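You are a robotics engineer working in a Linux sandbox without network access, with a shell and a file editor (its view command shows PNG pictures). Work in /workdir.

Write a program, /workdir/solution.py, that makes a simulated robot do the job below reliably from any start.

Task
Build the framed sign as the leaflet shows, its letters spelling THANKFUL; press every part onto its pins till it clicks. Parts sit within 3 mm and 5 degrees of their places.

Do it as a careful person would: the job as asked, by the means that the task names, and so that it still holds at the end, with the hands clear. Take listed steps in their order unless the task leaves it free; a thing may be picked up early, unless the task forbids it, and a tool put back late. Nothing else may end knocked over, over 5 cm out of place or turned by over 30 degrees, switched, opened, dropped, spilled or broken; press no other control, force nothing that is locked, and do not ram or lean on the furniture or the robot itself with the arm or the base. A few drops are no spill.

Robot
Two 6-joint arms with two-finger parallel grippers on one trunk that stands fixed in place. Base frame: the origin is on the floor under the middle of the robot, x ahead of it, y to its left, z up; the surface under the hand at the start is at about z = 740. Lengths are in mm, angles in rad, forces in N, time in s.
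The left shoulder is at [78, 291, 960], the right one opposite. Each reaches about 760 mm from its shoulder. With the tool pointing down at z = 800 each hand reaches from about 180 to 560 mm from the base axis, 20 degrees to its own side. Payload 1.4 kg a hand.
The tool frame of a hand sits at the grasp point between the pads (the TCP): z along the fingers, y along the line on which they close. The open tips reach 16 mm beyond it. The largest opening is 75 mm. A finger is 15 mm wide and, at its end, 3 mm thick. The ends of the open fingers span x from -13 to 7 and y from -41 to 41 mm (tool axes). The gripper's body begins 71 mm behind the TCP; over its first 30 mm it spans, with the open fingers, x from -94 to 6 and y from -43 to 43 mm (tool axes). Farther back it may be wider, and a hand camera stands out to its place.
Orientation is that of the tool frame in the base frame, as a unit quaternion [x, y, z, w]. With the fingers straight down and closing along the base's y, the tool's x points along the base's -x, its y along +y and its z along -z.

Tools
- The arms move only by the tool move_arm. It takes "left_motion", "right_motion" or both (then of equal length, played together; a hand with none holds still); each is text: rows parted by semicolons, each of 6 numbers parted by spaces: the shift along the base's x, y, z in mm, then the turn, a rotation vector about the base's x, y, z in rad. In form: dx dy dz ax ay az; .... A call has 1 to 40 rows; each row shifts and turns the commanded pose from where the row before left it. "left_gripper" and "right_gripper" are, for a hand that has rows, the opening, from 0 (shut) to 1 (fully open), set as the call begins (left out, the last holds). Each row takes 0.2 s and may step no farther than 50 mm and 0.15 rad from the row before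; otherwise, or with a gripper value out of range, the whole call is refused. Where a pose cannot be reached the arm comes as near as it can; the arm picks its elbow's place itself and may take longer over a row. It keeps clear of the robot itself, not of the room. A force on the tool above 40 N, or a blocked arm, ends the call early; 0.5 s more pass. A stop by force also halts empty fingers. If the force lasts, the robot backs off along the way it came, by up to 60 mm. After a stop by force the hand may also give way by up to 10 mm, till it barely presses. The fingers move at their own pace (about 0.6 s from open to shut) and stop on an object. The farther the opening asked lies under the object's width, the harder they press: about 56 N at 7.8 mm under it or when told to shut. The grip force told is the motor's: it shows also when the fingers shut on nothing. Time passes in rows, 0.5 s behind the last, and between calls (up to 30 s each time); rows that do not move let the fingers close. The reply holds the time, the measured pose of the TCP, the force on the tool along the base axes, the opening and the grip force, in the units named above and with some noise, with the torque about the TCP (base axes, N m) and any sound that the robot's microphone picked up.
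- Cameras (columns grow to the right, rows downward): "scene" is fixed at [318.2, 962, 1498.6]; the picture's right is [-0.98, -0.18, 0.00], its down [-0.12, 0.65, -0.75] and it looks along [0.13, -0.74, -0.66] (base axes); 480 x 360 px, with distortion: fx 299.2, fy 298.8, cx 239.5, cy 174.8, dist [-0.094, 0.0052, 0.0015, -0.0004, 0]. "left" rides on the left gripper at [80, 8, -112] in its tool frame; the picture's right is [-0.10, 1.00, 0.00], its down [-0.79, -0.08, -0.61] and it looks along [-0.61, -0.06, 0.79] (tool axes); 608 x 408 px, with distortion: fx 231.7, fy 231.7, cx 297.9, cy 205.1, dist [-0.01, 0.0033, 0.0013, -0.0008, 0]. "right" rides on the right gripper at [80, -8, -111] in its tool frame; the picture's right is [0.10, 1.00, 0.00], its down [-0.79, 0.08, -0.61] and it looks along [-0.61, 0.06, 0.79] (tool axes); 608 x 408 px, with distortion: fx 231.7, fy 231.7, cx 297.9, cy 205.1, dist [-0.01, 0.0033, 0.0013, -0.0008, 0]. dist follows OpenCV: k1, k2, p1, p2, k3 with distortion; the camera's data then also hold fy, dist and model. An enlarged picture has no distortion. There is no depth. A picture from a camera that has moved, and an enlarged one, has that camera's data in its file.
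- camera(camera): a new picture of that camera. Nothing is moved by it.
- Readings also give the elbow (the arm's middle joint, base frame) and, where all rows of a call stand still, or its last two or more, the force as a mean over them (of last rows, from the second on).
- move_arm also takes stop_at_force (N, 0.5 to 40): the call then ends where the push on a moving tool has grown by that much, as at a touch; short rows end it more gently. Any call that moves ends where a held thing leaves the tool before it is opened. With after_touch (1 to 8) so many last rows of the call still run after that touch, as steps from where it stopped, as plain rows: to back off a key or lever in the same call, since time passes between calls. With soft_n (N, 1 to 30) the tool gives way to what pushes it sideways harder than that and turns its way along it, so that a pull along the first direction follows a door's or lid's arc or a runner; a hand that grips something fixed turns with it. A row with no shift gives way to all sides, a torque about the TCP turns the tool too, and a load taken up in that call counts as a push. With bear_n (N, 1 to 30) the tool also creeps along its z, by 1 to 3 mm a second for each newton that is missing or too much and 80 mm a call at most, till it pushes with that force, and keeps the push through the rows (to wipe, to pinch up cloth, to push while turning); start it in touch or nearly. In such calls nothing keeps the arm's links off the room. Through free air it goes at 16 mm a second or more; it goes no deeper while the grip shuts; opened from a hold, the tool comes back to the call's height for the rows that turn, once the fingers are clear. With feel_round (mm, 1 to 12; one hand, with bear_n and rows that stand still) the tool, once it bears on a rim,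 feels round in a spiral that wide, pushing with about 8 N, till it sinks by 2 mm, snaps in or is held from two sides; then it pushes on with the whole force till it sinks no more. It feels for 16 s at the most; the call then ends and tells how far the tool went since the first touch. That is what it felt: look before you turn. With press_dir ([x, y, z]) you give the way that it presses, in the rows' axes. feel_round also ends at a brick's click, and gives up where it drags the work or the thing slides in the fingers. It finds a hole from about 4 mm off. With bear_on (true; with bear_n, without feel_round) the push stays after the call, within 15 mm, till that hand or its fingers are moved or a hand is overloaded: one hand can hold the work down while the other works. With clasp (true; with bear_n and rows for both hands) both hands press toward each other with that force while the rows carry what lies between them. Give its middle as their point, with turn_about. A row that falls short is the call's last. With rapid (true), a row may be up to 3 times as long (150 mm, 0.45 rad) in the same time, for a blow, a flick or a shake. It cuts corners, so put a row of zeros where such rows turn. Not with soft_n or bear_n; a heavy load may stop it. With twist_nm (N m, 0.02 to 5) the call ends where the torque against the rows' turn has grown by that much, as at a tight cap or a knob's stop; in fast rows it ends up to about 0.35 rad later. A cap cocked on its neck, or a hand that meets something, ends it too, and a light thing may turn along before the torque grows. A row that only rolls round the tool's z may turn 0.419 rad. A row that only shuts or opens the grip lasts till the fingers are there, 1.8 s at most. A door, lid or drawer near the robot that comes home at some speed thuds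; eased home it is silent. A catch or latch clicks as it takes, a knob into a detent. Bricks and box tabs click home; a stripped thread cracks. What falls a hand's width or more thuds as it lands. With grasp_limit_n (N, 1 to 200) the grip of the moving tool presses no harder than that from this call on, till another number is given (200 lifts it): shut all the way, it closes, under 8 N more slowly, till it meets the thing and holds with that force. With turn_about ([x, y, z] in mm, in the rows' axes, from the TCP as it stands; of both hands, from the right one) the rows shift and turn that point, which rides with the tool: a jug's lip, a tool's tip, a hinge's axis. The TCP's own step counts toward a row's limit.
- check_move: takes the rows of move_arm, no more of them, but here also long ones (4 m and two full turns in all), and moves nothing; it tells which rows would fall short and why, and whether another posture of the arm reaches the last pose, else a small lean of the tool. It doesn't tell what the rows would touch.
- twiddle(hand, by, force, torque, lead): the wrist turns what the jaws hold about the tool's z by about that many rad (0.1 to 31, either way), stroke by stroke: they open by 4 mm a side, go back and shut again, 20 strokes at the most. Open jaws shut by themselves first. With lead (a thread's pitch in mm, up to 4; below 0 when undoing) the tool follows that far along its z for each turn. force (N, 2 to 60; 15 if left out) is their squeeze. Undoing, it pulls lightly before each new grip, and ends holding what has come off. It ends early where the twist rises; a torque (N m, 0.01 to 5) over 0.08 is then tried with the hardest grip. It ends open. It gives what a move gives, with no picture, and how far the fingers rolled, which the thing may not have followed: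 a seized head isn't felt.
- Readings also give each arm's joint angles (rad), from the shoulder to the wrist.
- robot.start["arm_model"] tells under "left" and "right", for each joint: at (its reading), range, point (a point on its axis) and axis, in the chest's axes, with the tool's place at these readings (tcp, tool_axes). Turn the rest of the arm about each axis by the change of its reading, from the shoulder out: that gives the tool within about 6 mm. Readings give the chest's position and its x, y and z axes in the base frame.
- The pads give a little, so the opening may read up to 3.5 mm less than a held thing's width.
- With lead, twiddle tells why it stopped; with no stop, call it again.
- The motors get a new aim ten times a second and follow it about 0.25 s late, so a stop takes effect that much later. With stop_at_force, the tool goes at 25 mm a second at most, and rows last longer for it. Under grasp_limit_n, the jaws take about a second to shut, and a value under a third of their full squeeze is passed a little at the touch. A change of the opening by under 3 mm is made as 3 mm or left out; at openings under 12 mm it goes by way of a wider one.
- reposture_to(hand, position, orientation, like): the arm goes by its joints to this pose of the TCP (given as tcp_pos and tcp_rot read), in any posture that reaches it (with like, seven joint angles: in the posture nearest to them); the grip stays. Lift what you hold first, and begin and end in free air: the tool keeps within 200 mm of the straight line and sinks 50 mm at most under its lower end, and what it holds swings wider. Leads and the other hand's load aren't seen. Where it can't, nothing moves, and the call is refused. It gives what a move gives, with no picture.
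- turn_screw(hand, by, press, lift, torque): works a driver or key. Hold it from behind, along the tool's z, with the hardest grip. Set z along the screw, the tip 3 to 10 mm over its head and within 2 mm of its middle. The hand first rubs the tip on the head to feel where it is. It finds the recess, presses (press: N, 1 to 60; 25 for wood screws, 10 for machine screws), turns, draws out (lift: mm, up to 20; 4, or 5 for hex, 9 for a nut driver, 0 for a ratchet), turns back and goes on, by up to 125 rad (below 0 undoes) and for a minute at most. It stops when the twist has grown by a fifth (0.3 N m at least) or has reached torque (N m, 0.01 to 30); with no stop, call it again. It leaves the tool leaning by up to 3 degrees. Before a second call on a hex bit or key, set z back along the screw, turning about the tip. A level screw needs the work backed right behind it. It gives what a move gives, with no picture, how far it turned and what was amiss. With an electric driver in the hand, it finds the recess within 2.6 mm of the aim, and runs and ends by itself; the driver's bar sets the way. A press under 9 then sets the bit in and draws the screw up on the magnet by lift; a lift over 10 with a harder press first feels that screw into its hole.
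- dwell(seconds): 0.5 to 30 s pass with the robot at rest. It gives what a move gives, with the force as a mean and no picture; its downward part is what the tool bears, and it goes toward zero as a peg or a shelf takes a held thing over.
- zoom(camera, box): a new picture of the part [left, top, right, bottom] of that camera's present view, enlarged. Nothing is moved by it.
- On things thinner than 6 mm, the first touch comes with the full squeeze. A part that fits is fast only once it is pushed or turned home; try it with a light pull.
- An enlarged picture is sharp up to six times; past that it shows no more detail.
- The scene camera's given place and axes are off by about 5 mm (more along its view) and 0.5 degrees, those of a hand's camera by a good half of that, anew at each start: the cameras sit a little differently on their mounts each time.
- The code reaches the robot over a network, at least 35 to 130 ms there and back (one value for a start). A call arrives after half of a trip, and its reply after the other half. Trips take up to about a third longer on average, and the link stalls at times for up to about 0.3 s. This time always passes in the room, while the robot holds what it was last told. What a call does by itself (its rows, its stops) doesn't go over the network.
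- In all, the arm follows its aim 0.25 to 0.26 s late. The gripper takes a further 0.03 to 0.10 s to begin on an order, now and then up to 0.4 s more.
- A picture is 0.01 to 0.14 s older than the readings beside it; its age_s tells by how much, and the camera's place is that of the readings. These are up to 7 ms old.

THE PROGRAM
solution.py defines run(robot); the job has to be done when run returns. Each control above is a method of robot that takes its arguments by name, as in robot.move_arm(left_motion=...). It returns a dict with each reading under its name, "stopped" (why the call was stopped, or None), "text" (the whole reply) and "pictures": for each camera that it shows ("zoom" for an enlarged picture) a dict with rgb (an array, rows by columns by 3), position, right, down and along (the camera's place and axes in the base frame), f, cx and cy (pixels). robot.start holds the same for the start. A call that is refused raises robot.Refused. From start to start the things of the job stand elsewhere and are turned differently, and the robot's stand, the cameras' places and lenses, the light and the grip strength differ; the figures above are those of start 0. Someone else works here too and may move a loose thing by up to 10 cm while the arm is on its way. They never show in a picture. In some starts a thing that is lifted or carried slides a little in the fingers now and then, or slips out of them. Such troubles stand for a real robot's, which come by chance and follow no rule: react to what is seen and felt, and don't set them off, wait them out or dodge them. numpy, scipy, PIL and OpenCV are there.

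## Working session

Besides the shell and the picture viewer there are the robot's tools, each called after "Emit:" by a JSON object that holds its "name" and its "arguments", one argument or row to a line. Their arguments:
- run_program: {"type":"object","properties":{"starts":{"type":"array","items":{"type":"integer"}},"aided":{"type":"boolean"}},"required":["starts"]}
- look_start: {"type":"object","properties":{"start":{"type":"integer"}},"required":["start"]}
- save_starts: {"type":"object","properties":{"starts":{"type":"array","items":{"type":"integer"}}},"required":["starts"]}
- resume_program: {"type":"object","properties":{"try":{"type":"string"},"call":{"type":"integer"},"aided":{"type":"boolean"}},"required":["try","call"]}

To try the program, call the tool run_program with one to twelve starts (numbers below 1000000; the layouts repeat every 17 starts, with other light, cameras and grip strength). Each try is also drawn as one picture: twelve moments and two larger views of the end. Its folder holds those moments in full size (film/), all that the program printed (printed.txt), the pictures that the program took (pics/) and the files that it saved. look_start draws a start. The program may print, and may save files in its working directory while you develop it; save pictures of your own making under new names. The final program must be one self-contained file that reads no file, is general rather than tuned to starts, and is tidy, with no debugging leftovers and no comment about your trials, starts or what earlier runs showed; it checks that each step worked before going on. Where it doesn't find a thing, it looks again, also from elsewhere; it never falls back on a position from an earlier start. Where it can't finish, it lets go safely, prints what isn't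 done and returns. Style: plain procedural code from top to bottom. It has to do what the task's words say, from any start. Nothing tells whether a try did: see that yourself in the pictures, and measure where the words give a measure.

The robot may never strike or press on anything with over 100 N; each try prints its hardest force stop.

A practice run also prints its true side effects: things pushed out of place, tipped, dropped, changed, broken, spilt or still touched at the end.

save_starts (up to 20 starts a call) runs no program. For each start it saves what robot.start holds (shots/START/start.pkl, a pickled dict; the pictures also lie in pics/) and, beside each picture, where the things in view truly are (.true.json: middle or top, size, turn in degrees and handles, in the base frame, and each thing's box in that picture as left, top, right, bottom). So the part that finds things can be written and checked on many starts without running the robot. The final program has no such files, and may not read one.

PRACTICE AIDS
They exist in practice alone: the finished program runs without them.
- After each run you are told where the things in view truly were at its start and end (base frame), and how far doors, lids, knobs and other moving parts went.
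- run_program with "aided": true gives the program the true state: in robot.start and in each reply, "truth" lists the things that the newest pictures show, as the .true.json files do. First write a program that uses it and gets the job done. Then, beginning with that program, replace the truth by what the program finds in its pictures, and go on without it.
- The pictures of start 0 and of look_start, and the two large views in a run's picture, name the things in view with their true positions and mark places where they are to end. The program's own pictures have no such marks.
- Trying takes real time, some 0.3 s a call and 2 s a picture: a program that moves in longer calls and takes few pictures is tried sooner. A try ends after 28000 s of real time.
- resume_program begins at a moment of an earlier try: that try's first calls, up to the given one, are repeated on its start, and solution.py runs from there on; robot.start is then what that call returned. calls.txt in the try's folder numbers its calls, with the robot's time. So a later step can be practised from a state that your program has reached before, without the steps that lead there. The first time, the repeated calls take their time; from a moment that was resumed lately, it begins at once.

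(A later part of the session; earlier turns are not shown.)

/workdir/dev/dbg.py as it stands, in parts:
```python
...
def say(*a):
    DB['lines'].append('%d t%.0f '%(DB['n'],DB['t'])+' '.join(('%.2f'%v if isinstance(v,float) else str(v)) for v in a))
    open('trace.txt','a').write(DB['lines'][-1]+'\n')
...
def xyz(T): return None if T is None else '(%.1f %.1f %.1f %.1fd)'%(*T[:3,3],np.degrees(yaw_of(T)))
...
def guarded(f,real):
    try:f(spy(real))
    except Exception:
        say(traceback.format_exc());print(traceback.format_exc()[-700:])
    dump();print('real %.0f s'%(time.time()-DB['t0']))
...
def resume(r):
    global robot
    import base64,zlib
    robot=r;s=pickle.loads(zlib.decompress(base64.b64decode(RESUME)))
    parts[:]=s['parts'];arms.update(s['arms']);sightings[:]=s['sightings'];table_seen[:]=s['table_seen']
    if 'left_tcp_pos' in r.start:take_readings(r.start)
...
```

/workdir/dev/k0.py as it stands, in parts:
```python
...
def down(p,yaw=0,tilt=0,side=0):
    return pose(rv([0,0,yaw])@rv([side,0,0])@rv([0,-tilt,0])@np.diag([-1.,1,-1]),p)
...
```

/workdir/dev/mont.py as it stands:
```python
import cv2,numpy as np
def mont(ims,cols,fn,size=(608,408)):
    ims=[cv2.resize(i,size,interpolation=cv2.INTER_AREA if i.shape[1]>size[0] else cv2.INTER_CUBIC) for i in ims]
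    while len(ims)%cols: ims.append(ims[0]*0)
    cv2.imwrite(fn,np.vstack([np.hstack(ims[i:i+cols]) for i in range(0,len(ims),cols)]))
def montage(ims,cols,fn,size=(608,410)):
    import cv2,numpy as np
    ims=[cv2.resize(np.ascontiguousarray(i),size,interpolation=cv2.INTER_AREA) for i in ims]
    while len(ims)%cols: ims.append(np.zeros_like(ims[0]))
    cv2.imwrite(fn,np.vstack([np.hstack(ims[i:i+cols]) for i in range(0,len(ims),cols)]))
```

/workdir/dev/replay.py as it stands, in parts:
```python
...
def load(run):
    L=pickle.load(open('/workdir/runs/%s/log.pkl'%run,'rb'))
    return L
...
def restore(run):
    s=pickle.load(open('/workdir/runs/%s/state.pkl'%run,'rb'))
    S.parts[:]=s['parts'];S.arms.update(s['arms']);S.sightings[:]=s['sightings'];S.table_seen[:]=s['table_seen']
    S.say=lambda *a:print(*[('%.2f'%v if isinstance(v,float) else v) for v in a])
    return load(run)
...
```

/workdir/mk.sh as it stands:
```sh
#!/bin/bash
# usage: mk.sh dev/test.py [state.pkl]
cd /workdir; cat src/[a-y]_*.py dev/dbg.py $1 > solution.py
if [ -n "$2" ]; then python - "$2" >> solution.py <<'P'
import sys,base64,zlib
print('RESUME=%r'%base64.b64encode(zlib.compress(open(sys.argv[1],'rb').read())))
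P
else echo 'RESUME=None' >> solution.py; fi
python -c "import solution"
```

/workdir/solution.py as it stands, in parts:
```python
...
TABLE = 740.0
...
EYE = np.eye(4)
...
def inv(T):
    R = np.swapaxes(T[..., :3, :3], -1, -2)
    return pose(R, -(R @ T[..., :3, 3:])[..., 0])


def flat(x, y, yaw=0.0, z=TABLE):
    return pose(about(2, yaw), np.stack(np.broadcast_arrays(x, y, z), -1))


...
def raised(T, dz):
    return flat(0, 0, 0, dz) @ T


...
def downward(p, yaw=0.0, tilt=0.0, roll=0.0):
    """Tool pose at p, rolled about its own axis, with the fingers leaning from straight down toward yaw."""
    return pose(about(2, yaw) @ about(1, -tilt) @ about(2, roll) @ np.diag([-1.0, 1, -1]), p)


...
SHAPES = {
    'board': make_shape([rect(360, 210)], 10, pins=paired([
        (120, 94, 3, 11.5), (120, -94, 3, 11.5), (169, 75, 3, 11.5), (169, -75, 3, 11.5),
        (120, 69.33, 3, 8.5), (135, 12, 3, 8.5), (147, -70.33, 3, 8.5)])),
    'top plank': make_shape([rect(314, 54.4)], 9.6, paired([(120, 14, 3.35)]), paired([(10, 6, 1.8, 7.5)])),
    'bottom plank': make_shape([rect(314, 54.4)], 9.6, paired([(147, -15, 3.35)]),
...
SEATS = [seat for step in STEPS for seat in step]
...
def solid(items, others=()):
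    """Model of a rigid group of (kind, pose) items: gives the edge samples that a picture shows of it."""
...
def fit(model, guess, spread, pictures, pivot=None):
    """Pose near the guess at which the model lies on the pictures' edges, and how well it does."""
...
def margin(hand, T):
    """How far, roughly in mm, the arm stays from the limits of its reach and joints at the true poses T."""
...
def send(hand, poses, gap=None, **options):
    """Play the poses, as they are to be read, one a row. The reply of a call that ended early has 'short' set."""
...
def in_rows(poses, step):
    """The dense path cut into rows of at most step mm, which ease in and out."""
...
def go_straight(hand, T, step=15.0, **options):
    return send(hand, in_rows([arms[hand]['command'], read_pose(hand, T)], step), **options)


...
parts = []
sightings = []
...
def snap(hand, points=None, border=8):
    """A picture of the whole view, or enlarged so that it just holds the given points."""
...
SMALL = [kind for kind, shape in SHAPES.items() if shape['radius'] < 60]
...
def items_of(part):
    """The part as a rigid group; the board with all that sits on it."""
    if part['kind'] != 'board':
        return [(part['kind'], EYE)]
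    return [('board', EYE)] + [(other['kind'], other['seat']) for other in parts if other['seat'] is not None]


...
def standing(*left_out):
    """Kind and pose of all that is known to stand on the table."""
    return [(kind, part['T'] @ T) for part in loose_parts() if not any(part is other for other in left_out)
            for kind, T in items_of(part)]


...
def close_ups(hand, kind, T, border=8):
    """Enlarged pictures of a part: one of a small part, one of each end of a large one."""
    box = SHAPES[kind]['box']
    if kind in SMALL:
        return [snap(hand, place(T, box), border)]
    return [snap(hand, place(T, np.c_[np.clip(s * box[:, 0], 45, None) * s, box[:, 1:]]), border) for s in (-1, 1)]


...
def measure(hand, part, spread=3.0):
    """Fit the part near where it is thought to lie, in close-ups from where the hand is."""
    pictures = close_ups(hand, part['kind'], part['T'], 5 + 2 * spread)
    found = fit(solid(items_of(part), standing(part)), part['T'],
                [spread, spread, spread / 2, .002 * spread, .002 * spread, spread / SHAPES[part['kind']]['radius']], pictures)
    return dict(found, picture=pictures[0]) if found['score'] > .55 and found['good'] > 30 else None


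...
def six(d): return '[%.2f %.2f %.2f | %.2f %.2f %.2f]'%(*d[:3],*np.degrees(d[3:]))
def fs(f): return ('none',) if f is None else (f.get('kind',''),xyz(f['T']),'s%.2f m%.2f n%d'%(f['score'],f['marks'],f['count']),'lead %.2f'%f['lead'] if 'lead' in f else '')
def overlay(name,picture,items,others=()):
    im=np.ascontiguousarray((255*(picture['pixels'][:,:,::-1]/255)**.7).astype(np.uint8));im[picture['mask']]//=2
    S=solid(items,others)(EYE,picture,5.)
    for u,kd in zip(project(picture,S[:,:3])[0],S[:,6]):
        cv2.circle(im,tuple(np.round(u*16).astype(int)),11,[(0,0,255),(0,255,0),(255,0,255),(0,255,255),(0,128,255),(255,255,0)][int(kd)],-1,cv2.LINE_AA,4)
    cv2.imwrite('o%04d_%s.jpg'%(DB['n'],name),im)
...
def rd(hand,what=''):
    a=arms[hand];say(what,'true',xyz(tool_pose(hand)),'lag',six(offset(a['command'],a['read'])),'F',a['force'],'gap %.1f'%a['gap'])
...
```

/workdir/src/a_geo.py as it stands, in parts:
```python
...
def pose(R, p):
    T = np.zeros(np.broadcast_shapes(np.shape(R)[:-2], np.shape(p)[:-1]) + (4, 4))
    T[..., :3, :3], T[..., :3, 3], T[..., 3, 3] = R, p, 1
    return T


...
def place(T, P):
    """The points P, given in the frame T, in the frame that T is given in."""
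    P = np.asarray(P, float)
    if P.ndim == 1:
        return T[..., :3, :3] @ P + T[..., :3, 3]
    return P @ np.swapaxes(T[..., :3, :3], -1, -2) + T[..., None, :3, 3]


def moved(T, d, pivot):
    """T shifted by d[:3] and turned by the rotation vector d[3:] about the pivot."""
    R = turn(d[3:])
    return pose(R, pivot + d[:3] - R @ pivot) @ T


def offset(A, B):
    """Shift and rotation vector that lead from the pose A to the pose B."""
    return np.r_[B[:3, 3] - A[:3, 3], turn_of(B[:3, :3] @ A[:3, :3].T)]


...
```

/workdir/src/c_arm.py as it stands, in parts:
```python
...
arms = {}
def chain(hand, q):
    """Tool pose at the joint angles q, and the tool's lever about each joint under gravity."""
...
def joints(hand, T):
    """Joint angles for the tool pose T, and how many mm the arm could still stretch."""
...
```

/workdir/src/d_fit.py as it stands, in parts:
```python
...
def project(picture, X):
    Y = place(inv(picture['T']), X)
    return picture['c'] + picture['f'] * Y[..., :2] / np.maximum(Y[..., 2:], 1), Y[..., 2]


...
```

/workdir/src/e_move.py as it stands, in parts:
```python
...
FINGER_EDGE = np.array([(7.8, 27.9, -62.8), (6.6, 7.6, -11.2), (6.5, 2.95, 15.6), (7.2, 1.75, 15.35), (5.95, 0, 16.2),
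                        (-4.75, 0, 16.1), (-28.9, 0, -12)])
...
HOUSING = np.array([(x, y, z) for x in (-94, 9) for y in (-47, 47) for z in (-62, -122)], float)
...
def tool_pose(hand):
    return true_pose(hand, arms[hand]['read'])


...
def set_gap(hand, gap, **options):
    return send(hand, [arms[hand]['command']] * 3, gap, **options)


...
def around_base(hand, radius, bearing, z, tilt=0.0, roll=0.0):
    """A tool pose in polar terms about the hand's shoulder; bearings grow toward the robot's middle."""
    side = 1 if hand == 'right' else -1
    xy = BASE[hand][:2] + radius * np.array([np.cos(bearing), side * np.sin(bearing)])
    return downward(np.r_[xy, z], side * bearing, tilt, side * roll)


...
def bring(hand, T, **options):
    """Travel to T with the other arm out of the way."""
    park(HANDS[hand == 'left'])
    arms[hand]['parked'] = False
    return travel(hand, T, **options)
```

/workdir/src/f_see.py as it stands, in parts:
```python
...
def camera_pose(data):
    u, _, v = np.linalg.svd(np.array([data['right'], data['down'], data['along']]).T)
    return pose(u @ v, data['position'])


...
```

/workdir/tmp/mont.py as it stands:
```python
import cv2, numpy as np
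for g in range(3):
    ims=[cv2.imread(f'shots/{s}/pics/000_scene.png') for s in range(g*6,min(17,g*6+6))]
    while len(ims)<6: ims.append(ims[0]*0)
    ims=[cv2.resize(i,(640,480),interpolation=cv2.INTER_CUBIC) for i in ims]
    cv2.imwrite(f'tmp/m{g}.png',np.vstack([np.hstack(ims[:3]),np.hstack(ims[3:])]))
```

View /workdir/tmp/m.png

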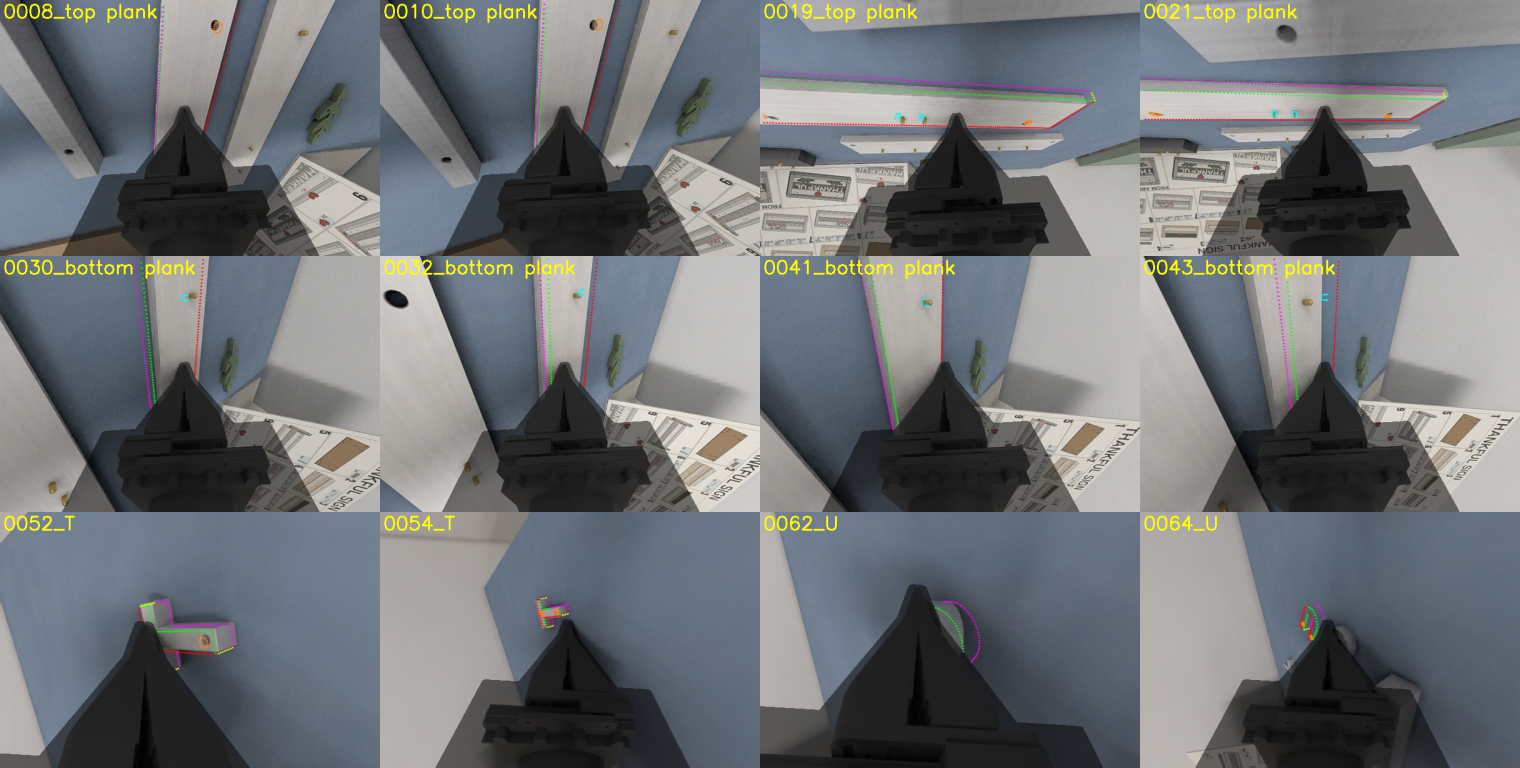

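```bash
cd /workdir && cat > dev/t4.py <<'E'
def main(r):
    resume(r)
    sc=r.camera(camera='scene')['pictures']['scene'];C=camera_pose(sc);say(xyz(C))
    for i,(tilt,roll) in enumerate(((0,0),(0,1.57),(1.0,1.57))):
        T=around_base('left',430,.0,860,tilt,roll);bring('left',T,gap=0);set_gap('left',0)
        W=tool_pose('left');uv=project(dict(T=C,f=sc['f'],c=np.array([sc['cx'],sc['cy']])),place(W,(-20,0,-110.)))[0]
        d=r.zoom(camera='scene',box=[int(uv[0]-80),int(uv[1]-60),int(uv[0]+80),int(uv[1]+60)])['pictures']['zoom']
        p=dict(T=camera_pose(d),f=d['f'],c=np.array([d['cx'],d['cy']]))
        im=np.ascontiguousarray((255*(d['rgb'][:,:,::-1]/255)**.6).astype(np.uint8));im=cv2.resize(im,None,fx=2,fy=2)
        def dots(P,c):
            for u in project(p,place(W,P))[0]:cv2.circle(im,tuple(np.round(u*2+.5).astype(int)),3,c,-1)
        dots(HOUSING,(0,0,255));dots(FINGER_EDGE,(0,255,0));dots([arms['left']['mount'][:3,3]],(255,0,255));dots([(-44,0,-z) for z in (100,130,166.3)],(0,255,255))
        cv2.imwrite('o%04d_g.jpg'%DB['n'],im)
def run(r): guarded(main,r)
E
./mk.sh dev/t4.py runs/012_start0/state.pkl
```

```text
(no output)
```

Emit:
{"name": "resume_program", "arguments": {
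  "try": "012_start0",
  "call": 117
}}

```text
start 0: the program ran to its end; ended at 119 s after 11 calls; force stops 0; side effects: none; picture: runs/015_start0/film.png
truly, at the start (base frame, mm): sign board middle [358.0, 26.0, 751.0], turned -1.0 degrees; two-pin plank middle [548.0, 325.0, 749.0], turned -97.0 degrees; four-pin plank middle [648.0, 372.0, 749.0], turned -93.0 degrees; word plank middle [640.0, -32.0, 753.0], turned -108.0 degrees; long frame rail middle [437.0, 464.0, 753.0], turned -86.0 degrees; long frame rail middle [309.0, 489.0, 753.0], turned 104.0 degrees; short frame rail middle [549.0, -345.0, 753.0], turned 0.0 degrees; short frame rail middle [717.0, -265.0, 753.0], turned -80.0 degrees; t-shaped letter middle [600.0, -600.0, 745.0], turned -89.0 degrees; h-shaped letter middle [380.0, -345.0, 745.0], turned 124.0 degrees; a-shaped letter middle [439.0, -165.0, 745.0], turned -146.0 degrees; n-shaped letter middle [211.0, -279.0, 745.0], turned 139.0 degrees; k-shaped letter middle [281.0, -133.0, 745.0], turned -164.0 degrees; f-shaped letter middle [323.0, -211.0, 745.0], turned 89.0 degrees; u-shaped letter middle [668.0, -470.0, 745.0], turned -36.0 degrees; l-shaped letter middle [805.0, -347.0, 745.0], turned -86.0 degrees
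truly, at the end (base frame, mm): sign board middle [358.0, 26.0, 751.0], turned -1.0 degrees; two-pin plank middle [548.0, 325.0, 749.0], turned -97.0 degrees; four-pin plank middle [648.0, 372.0, 749.0], turned -93.0 degrees; word plank middle [640.0, -32.0, 753.0], turned -108.0 degrees; long frame rail middle [437.0, 464.0, 753.0], turned -86.0 degrees; long frame rail middle [309.0, 489.0, 753.0], turned 104.0 degrees; short frame rail middle [549.0, -345.0, 753.0], turned 0.0 degrees; short frame rail middle [717.0, -265.0, 753.0], turned -80.0 degrees; t-shaped letter middle [600.0, -600.0, 745.0], turned -89.0 degrees; h-shaped letter middle [380.0, -345.0, 745.0], turned 124.0 degrees; k-shaped letter middle [281.0, -133.0, 745.0], turned -164.0 degrees; f-shaped letter middle [323.0, -211.0, 745.0], turned 89.0 degrees; u-shaped letter middle [668.0, -470.0, 745.0], turned -36.0 degrees; l-shaped letter middle [805.0, -347.0, 745.0], turned -86.0 degrees; olive sprig middle [766.0, 340.0, 745.0], turned 106.0 degrees; olive sprig middle [272.0, -396.0, 745.0], turned -165.0 degrees
real 14 s
```

```bash
cd /workdir && cat runs/015_start0/trace.txt;  python - <<'E'
import sys,glob;sys.path.insert(0,'/workdir/dev')
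from mont import *
montage([cv2.imread(f) for f in sorted(glob.glob('/workdir/runs/015_start0/o*.jpg'))],2,'/workdir/tmp/m.png',(760,570))
E
```

```text
1 t0    >> taken
1 t0 (318.2 962.0 1498.6 -169.9d)
```

View /workdir/tmp/m.png

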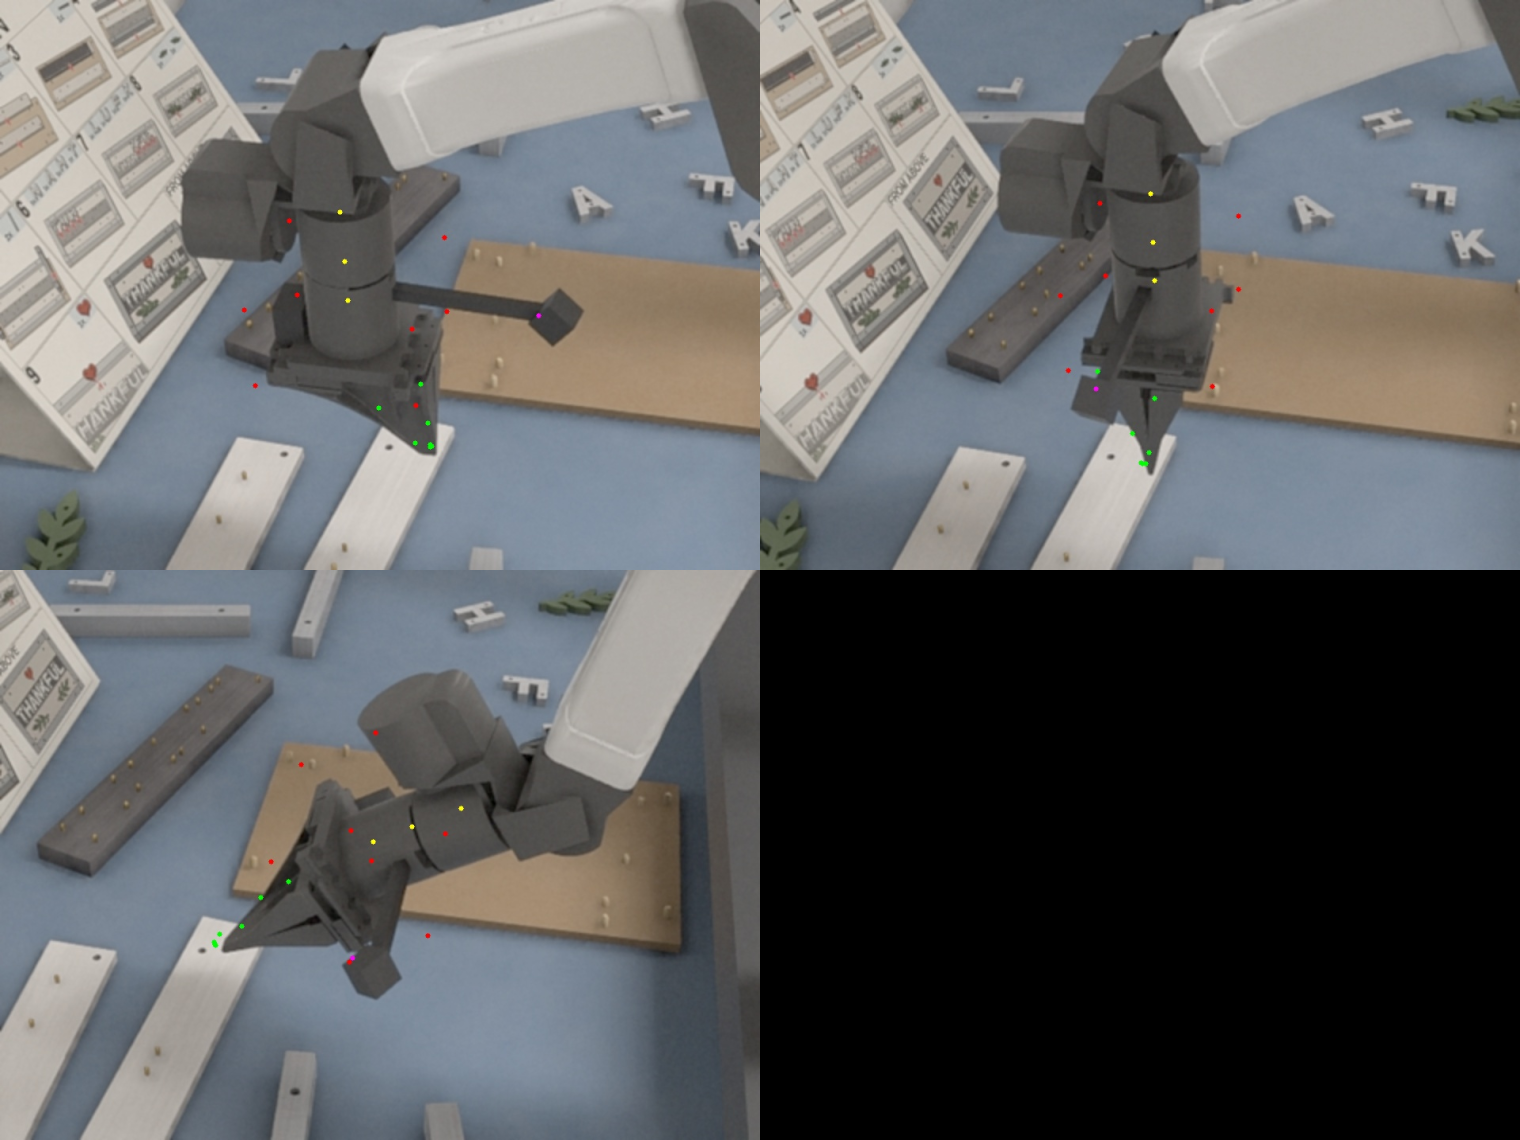

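```bash
cd /workdir && python - <<'E'
import sys;sys.path.insert(0,'/workdir/dev')
from replay import *
from scipy.spatial.transform import Rotation
rows=[]
for run in ('013_start0','014_start0'):
    restore('012_start0');L=load(run)
    cmd={h:S.arms[h]['command'].copy() for h in S.HANDS}
    for n,k,r in L[1:]:
        if n!='move_arm':continue
        for h in S.HANDS:
            if h+'_motion' in k:
                for row in k[h+'_motion'].split(';'):
                    d=np.array(row.split(),float);cmd[h]=S.moved(cmd[h],d,cmd[h][:3,3])
                read=S.pose(Rotation.from_quat(r[h+'_tcp_rot']).as_matrix(),r[h+'_tcp_pos'])
                q=S.joints(h,read)[0];qc=S.joints(h,cmd[h])[0]
                J=np.array([S.offset(S.chain(h,q)[0],S.chain(h,q+1e-5*np.eye(6)[i])[0])/1e-5 for i in range(6)]);J[:,:3]/=1000
                tau=J@np.r_[r[h+'_force'],r[h+'_torque']]
                rows.append(np.r_[q-qc,tau,np.array(r[h+'_joint angles'])-q])
R=np.array(rows)
for j in range(6):
    x,y=R[:,j],R[:,6+j];a=np.polyfit(x,y,1);print(j,'k %.1f'%a[0],'res %.2f'%np.std(y-np.polyval(a,x)),'range dq',np.percentile(x,[0,25,50,75,100]).round(4),'tau',np.percentile(y,[0,25,50,75,100]).round(2))
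print(R[:3,12:])
E
```

```text
Traceback (most recent call last):
  File "<stdin>", line 18, in <module>
ValueError: operands could not be broadcast together with shapes (7,) (6,) 
```

```bash
cd /workdir && cat > dev/stiff.py <<'E'
import sys;sys.path.insert(0,'/workdir/dev')
from replay import *
from scipy.spatial.transform import Rotation
rows=[]
for run in ('013_start0','014_start0'):
    restore('012_start0');L=load(run)
    cmd={h:S.arms[h]['command'].copy() for h in S.HANDS}
    for n,k,r in L[1:]:
        if n!='move_arm':continue
        for h in S.HANDS:
            if h+'_motion' in k:
                for row in k[h+'_motion'].split(';'):
                    d=np.array(row.split(),float);cmd[h]=S.moved(cmd[h],d,cmd[h][:3,3])
                read=S.pose(Rotation.from_quat(r[h+'_tcp_rot']).as_matrix(),r[h+'_tcp_pos'])
                q=S.joints(h,read)[0];qc=S.joints(h,cmd[h])[0]
                J=np.array([S.offset(S.chain(h,q)[0],S.chain(h,q+1e-5*np.eye(6)[i])[0])/1e-5 for i in range(6)]);J[:,:3]/=1000
                tau=J@np.r_[r[h+'_force'],r[h+'_torque']]
                rows.append(np.r_[q-qc,tau])
R=np.array(rows)
for j in range(6):
    x,y=R[:,j],R[:,6+j];a=np.polyfit(x,y,1);print(j,'k %.1f'%a[0],'res %.2f'%np.std(y-np.polyval(a,x)),'range dq',np.percentile(x,[0,25,50,75,100]).round(4).tolist(),'tau',np.percentile(y,[0,25,50,75,100]).round(2))
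np.set_printoptions(precision=3)
print(np.c_[R[:,:6]*1000,R[:,6:]].round(2)[[0,1,2,3,8,9,10,15,16,19,20,31,32,33,34,38,39,40,45,46]])
E
python dev/stiff.py
```

```text
0 k 1.3 res 0.32 range dq [-0.0035, -0.0001, 0.0011, 0.0029, 0.007] tau [-0.82 -0.23 -0.01  0.2   0.72]
1 k 157.1 res 1.08 range dq [-0.02, -0.0076, -0.0051, 0.0001, 0.0069] tau [-7.39 -1.09 -0.36  0.01  1.05]
2 k 42.1 res 0.88 range dq [-0.0084, -0.0014, 0.0, 0.0032, 0.0267] tau [-3.54 -0.77 -0.2   0.15  0.87]
3 k 13.4 res 0.22 range dq [-0.0849, -0.0143, -0.0016, 0.007, 0.0198] tau [-1.39 -0.33 -0.07  0.11  0.62]
4 k 12.8 res 0.14 range dq [-0.0086, -0.0014, 0.0002, 0.0023, 0.0255] tau [-0.3  -0.09 -0.01  0.13  0.47]
5 k 6.4 res 0.05 range dq [-0.0099, -0.0038, 0.0004, 0.0027, 0.0092] tau [-0.1  -0.02  0.01  0.04  0.2 ]
[[  1.26  -2.55  -1.48  11.92  -2.23   1.97  -0.61  -0.69  -0.29  -0.1   -0.25   0.01]
 [  1.26  -2.31  -1.49  11.7   -2.23   1.97  -0.36  -0.34   0.05   0.08  -0.16   0.02]
 [  1.3   -5.93   0.47  13.31   0.14   1.71  -0.22  -0.16   0.14   0.11  -0.1   -0.03]
 [  1.24  -7.25   2.46  14.46  -1.67   2.22   0.11  -0.05   0.43   0.24  -0.02   0.05]
 [  0.25   2.9   -0.82  10.42   0.13  -5.82   0.26   0.73  -0.     0.03   0.22  -0.  ]
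 [ -1.45   4.61  -0.75   8.09   1.3   -7.06  -0.73   0.27  -0.17  -0.04  -0.17  -0.02]
 [  0.72   3.12   2.06  -1.94   0.16  -5.18  -0.3    0.45   0.01  -0.01   0.    -0.  ]
 [  1.01  -9.8    3.18 -14.2    0.72   4.18  -0.24  -2.51  -1.07  -0.4   -0.18  -0.01]
 [  0.87 -14.7    8.8  -21.21   0.73   3.94   0.72  -2.14  -1.39  -0.49   0.33   0.07]
 [  0.02  -5.83  -4.57 -50.33   5.69   7.4    0.36  -2.29  -1.89  -0.65   0.27   0.15]
 [  0.52  -7.72  -0.24 -53.22   2.75   5.72  -0.67  -1.8   -1.63  -0.48   0.06   0.15]
 [  0.72   2.64  -4.16 -27.38   4.97   3.08   0.09  -0.47  -0.87  -0.46  -0.03   0.06]
 [  1.73   0.94   0.68 -29.27   2.09   5.99  -0.13  -0.7   -1.07  -0.52  -0.08   0.12]
 [ -0.31   5.62  -1.32  -4.33   4.16   1.8    0.1    0.8    0.55   0.25  -0.03  -0.02]
 [  2.62   0.43   0.16   2.5    1.71  -3.31   0.19  -0.24  -0.73  -0.39   0.11   0.04]
 [ -2.88 -19.98  -0.51  19.84  24.93  -6.9   -0.82  -7.39  -3.4   -0.01   0.47   0.04]
 [ -0.4   -7.41  -6.87 -73.03  25.49   1.33  -0.05  -4.44  -3.54  -1.39   0.36   0.2 ]
 [  0.75   6.8   -0.06  -5.72   8.33  -0.5    0.05   0.69   0.44   0.09  -0.02  -0.  ]
 [  3.44  -8.72  -2.36 -84.94  -2.21   1.72  -0.2   -2.78  -2.83  -1.34  -0.04   0.  ]
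 [  2.61   3.51   3.82  -7.91  -0.6    0.35  -0.24   0.31  -0.01  -0.1   -0.11  -0.02]]
```

```bash
cd /workdir && cat > src/h_hand.py <<'E'


# ---------------------------------------------------------------- grasps and clearance

def finger_cloud():
    points = []
    for z in (16, 13, 10, 7, 3, -2, -7, -12, -20, -30, -40, -50, -62):
        back, outer, rear = (np.interp(-z, (-16, 11.2, 62), values) for values in ((-4.8, -28.5, -72), (3, 7.6, 28), (3, 5, 12)))
        for s in np.linspace(0, 1, 4 if z > -10 else 6):
            points += [(6.5 + s * (back - 6.5), y, z) for y in (0, outer + s * (rear - outer))]
    return np.array(points)


FINGER_CLOUD = finger_cloud()
BODY_CLOUD = np.array([(x, y, z) for x in np.linspace(-94, 6, 8) for y in np.linspace(-43, 43, 7) for z in (-70, -84)]
                      + [(30 * np.cos(a) - 44, 30 * np.sin(a), z) for a in np.arange(12) * np.pi / 6 for z in (-105, -130, -160)]
                      + [(86 + x, y, z - 120) for x, z in ((18, 0), (0, 18), (-18, 0), (0, -18)) for y in (-22, 0, 22)])
RELIEF_LOW = np.array([-100, -1000])


def gripper_cloud(gap):
    finger = FINGER_CLOUD + (0, gap / 2, 0)
    return np.vstack([finger, finger * (1, -1, 1), BODY_CLOUD])


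def relief(items, grow):
    """Height above the table for each square mm, with the (kind, pose) items grown sideways by some mm."""
    heights = np.zeros((2000, 1200), np.uint8)
    for kind, T in sorted(items, key=lambda item: item[1][2, 3] + SHAPES[item[0]]['h']):
        shape, top = SHAPES[kind], T[2, 3] - TABLE + SHAPES[kind]['h']
        loops = [np.round((place(T, np.c_[loop, 0 * loop[:, 0]])[:, :2] - RELIEF_LOW) * 16).astype(np.int32)
                 for loop in shape['loops']]
        cv2.fillPoly(heights, loops, int(top * 4), shift=4)
        for x, y, radius, height in shape['pins']:
            spot = np.round(place(T, (x, y, 0))[:2] - RELIEF_LOW).astype(int)
            cv2.circle(heights, spot, int(radius + .5), int((top + height) * 4), -1)
    return cv2.dilate(heights, cv2.getStructuringElement(cv2.MORPH_ELLIPSE, (2 * grow + 1,) * 2))


def height_at(heights, X):
    ij = np.round(X[..., :2] - RELIEF_LOW).astype(int)
    return TABLE + heights[np.clip(ij[..., 1], 0, 1999), np.clip(ij[..., 0], 0, 1199)] / 4


def headroom(heights, T, gap):
    """How far the gripper could sink from the poses T; its body is to keep some distance of its own."""
    cloud = gripper_cloud(gap)
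    X = place(T, cloud)
    return (X[..., 2] - height_at(heights, X) - np.clip(-cloud[:, 2] / 12, 0, 5)).min(-1)


def make_grasps(kind):
    """Ways to hold the part: tool pose in its frame, width, and costs for carrying it and for seating it."""
    across, along, long = 0, np.pi / 2, np.arange(-150, 151, 15)
    spots = {'T': [(0, 0, across, 44), (0, 17.5, along, 33)],
             'H': [(12, 0, across, 44), (-10, 0, across, 44), (0, 0, along, 33)],
             'A': [(6.8, 0, across, 44), (-6.8, 0, across, 44)],
             'N': [(12, 0, across, 44), (-10, 0, across, 44), (0, 0, along, 33)],
             'K': [(-10, 0, across, 44), (11, 0, across, 44), (.2, -17, along, 32.4)],
             'F': [(-10, 0, across, 44), (0, 17.5, along, 33)],
             'U': [(7, 0, across, 44), (-7, 0, across, 44), (0, 3, along, 33)],
             'L': [(-10, 0, across, 44), (0, -17.5, along, 33)],
             'left sprig': [(-21, 1.8, across, 34.2), (3, -1.8, across, 37.7)],
             'right sprig': [(21, 1.8, across, 34.2), (-3, -1.8, across, 37.7)],
             'heart': [(0, 8, along, 42.2)]}.get(kind)
    shape, grasps = SHAPES[kind], []
    if spots is None:
        spots = [(x, 0, across, 2 * shape['high'][1]) for x in long if abs(x) < shape['high'][0] - 15]
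    tips = {'word plank': 11.4, 'long rail': 12, 'short rail': 12}.get(kind, 2)
    for x, y, angle, width in spots:
        for yaw in (angle, angle + np.pi):
            for tilt in (-.2, 0, .2, .4, .6, .8):
                for tip in {tips, 19.2 if kind == 'short rail' else tips, 6 if kind == 'word plank' else tips}:
                    G = downward(np.zeros(3), yaw, tilt)
                    G[:3, 3] = (0, 0, tip - place(G, FINGER_EDGE)[:, 2].min()) \
                        + np.r_[(x, y) - place(G, (-1 + 5 * max(tilt, 0), 0, 12))[:2], 0]
                    carry = (abs(x) / 80) ** 2 + 3 * (tilt - .1) ** 2 + (shape['h'] - tip < 7) * .5
                    hole_ahead = min(abs(-x * np.cos(yaw) * -1 + 55 - h) for h in shape['holes'][:, 0]) \
                        if 'rail' in kind else 0
                    seating = carry + 3 * (tilt - .15) ** 2 if abs(x) < 65 and tilt < .5 else np.inf
                    grasps.append(dict(G=G, width=width, carry=carry, seating=seating))
    return grasps


GRASPS = {kind: make_grasps(kind) for kind in SHAPES if kind != 'board'}
E
cat > src/i_act.py <<'E'


# ---------------------------------------------------------------- handling

STIFFNESS = np.array([250, 300, 250, 13, 13, 8])


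def nudge(hand, d, step=10.0, **options):
    """Shift and turn the command by d."""
    command = arms[hand]['command']
    return send(hand, in_rows([command, moved(command, d, command[:3, 3])], step), **options)


def approach(hand, T, step=10.0, **options):
    """Move the command by what the tool lacks to the true pose T, which makes up for the arm's lag."""
    return nudge(hand, offset(tool_pose(hand), T), step, **options)


def relax(hand, **options):
    return send(hand, in_rows([arms[hand]['command'], arms[hand]['read']], 10), **options)


def push(hand, force):
    """Lead the joints so far beyond where they are that the tool pushes straight down."""
    read = arms[hand]['read']
    q = joints(hand, read)[0]
    nominal, lever = chain(hand, q)
    goal = chain(hand, q - force * lever * .3 / STIFFNESS)[0] @ inv(nominal) @ read
    return send(hand, in_rows([arms[hand]['command'], goal], 3))
E
cat > dev/t5.py <<'E'
def tr(name):
    say([(t['centre'],t['yaw'],t['tilt']) for t in DB['truth'] if t['name'].startswith(name)])
def choose(hand,part,seat):
    board=parts[0];gs=GRASPS[part['kind']];G=np.array([g['G'] for g in gs])
    H=relief(standing(part),1)
    cost=np.array([g['seating']+(1e3 if headroom(H,board['T']@seat@g['G'],g['width']+3)<.5 else 0) for g in gs])
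    for T in (part['T'],board['T']@seat):cost+=1e3*(np.minimum(margin(hand,T@G),margin(hand,raised(T@G,30)))<4)
    i=cost.argmin();say('choose',part['kind'],cost[i],xyz(G[i]));return gs[i]
def grab(hand,part,g):
    kind=part['kind']
    bring(hand,raised(part['T']@g['G'],45),gap=g['width']+14);rd(hand,'hover')
    f=measure(hand,part);say(*fs(f),f['error']);part['T']=f['T']
    approach(hand,raised(part['T']@g['G'],SHAPES[kind]['h']+6))
    f=measure(hand,part,1);say(*fs(f),f['error']);part['T']=f['T']
    for dz in (6,0):
        W=raised(part['T']@g['G'],dz);approach(hand,W);say('miss',six(offset(W,tool_pose(hand))))
    set_gap(hand,0);rd(hand,'shut')
    go_straight(hand,raised(W,35));rd(hand,'lifted')
    held=inv(g['G']);pics=close_ups(hand,kind,tool_pose(hand)@held)
    f=fit(solid([(kind,EYE)]),tool_pose(hand)@held,[2,2,2,.04,.04,.04],pics,tool_pose(hand)[:3,3]);say('held',*fs(f),six(offset(tool_pose(hand)@held,f['T'])),f['error'])
    overlay('held',pics[0],[(kind,f['T'])]);part['T']=None
    sightings[:]=[s for s in sightings if s['part'] is not part]
    return inv(tool_pose(hand))@f['T']
def both(hand,part,seat,held,sp):
    board=parts[0];kind=part['kind'];tool=tool_pose(hand);S=board['T']@seat
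    box=SHAPES[kind]['box']*1.
    if kind in SMALL:pics=[snap(hand,np.vstack([place(S,box*1.6),place(tool@held,box)]))]
    else:pics=[snap(hand,place(tool,[(x,y,20) for x in (-60,85) for y in (-55,55)]))]
    pics.append(snap(hand))
    fh=fit(solid([(kind,EYE)]),tool@held,[1,1,1,.01,.01,.01],pics,tool[:3,3])
    fb=fit(solid(items_of(board),standing(board)+[(kind,fh['T'])]),board['T'],[sp,sp,sp,.003*sp,.003*sp,.003*sp],pics,S[:3,3])
    say('held',*fs(fh),six(offset(tool@held,fh['T'])),fh['error']*(1,1,1,57,57,57));say('board',*fs(fb),six(offset(S,fb['T']@seat)),fb['error']*(1,1,1,57,57,57))
    overlay('both',pics[0],[(k,fb['T']@T) for k,T in items_of(board)]+[(kind,fh['T'])])
    board['T']=fb['T'];held=inv(tool)@fh['T'];say('rel',six(offset(EYE,inv(board['T']@seat)@fh['T'])))
    return held
def seat_it(hand,part,seat,held,g,top):
    board=parts[0]
    W=lambda dz:board['T']@seat@flat(0,0,0,dz)@inv(held)
    def rel(w):say(w,six(offset(EYE,inv(board['T']@seat)@tool_pose(hand)@held)),'F',arms[hand]['force'])
    bring(hand,W(60),height=TABLE+90);held=both(hand,part,seat,held,3)
    approach(hand,W(top+12));held=both(hand,part,seat,held,.7)
    for dz in (top+6,top+3,top+1.5,top-1,top-4,0):
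        approach(hand,W(dz),5);rel('dz %.1f'%dz)
    for F in (3,6,10,15,20,25,30):
        r=push(hand,F);rel('push %d'%F)
        if 'click' in r['text']:break
    both(hand,part,seat,held,.7)
    relax(hand);rel('relaxed');set_gap(hand,g['width']+4);rel('open')
    part['seat']=seat
    nudge(hand,np.r_[0,0,40,0,0,0]);snap(hand)
def do(hand,i,top):
    kind,seat=SEATS[i];part=[p for p in parts if p['kind']==kind and p['seat'] is None and p['T'] is not None][0]
    g=choose(hand,part,seat);held=grab(hand,part,g);seat_it(hand,part,seat,held,g,top)
def main(r):
    resume(r)
    do('left',0,8.5);tr('two')
    do('right',15+2,7.5)
def run(r): guarded(main,r)
E
./mk.sh dev/t5.py runs/012_start0/state.pkl; python -c "
import solution as S
print([(i,k) for i,(k,_) in enumerate(S.SEATS)])"
```

```text
[(0, 'top plank'), (1, 'bottom plank'), (2, 'word plank'), (3, 'long rail'), (4, 'long rail'), (5, 'short rail'), (6, 'short rail'), (7, 'T'), (8, 'H'), (9, 'A'), (10, 'N'), (11, 'K'), (12, 'F'), (13, 'U'), (14, 'L'), (15, 'left sprig'), (16, 'right sprig'), (17, 'heart')]
```

Emit:
{"name": "resume_program", "arguments": {
  "try": "012_start0",
  "call": 117,
  "aided": true
}}

```text
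start 0: the program ran to its end; ended at 186 s after 73 calls; force stops 0; side effects: none; picture: runs/016_start0/film.png
truly, at the start (base frame, mm): sign board middle [358.0, 26.0, 751.0], turned -1.0 degrees; two-pin plank middle [548.0, 325.0, 749.0], turned -97.0 degrees; four-pin plank middle [648.0, 372.0, 749.0], turned -93.0 degrees; word plank middle [640.0, -32.0, 753.0], turned -108.0 degrees; long frame rail middle [437.0, 464.0, 753.0], turned -86.0 degrees; long frame rail middle [309.0, 489.0, 753.0], turned 104.0 degrees; short frame rail middle [549.0, -345.0, 753.0], turned 0.0 degrees; short frame rail middle [717.0, -265.0, 753.0], turned -80.0 degrees; t-shaped letter middle [600.0, -600.0, 745.0], turned -89.0 degrees; h-shaped letter middle [380.0, -345.0, 745.0], turned 124.0 degrees; a-shaped letter middle [439.0, -165.0, 745.0], turned -146.0 degrees; n-shaped letter middle [211.0, -279.0, 745.0], turned 139.0 degrees; k-shaped letter middle [281.0, -133.0, 745.0], turned -164.0 degrees; f-shaped letter middle [323.0, -211.0, 745.0], turned 89.0 degrees; u-shaped letter middle [668.0, -470.0, 745.0], turned -36.0 degrees; l-shaped letter middle [805.0, -347.0, 745.0], turned -86.0 degrees
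truly, at the end (base frame, mm): sign board middle [357.0, 27.0, 751.0], turned 0.0 degrees; two-pin plank middle [357.0, 82.0, 759.0], turned 0.0 degrees; four-pin plank middle [648.0, 372.0, 749.0], turned -93.0 degrees; word plank middle [640.0, -32.0, 753.0], turned -108.0 degrees; long frame rail middle [437.0, 464.0, 753.0], turned -86.0 degrees; long frame rail middle [309.0, 489.0, 753.0], turned 104.0 degrees; short frame rail middle [549.0, -345.0, 753.0], turned 0.0 degrees; short frame rail middle [717.0, -265.0, 753.0], turned -80.0 degrees; n-shaped letter middle [211.0, -279.0, 745.0], turned 139.0 degrees; k-shaped letter middle [281.0, -133.0, 745.0], turned -164.0 degrees; f-shaped letter middle [323.0, -211.0, 745.0], turned 89.0 degrees; u-shaped letter middle [668.0, -470.0, 745.0], turned -36.0 degrees; l-shaped letter middle [805.0, -347.0, 745.0], turned -86.0 degrees; olive sprig middle [766.0, 340.0, 745.0], turned 106.0 degrees; olive sprig middle [272.0, -396.0, 745.0], turned -165.0 degrees; wooden heart middle [357.0, 81.0, 765.0], turned 0.0 degrees
real 106 s
```

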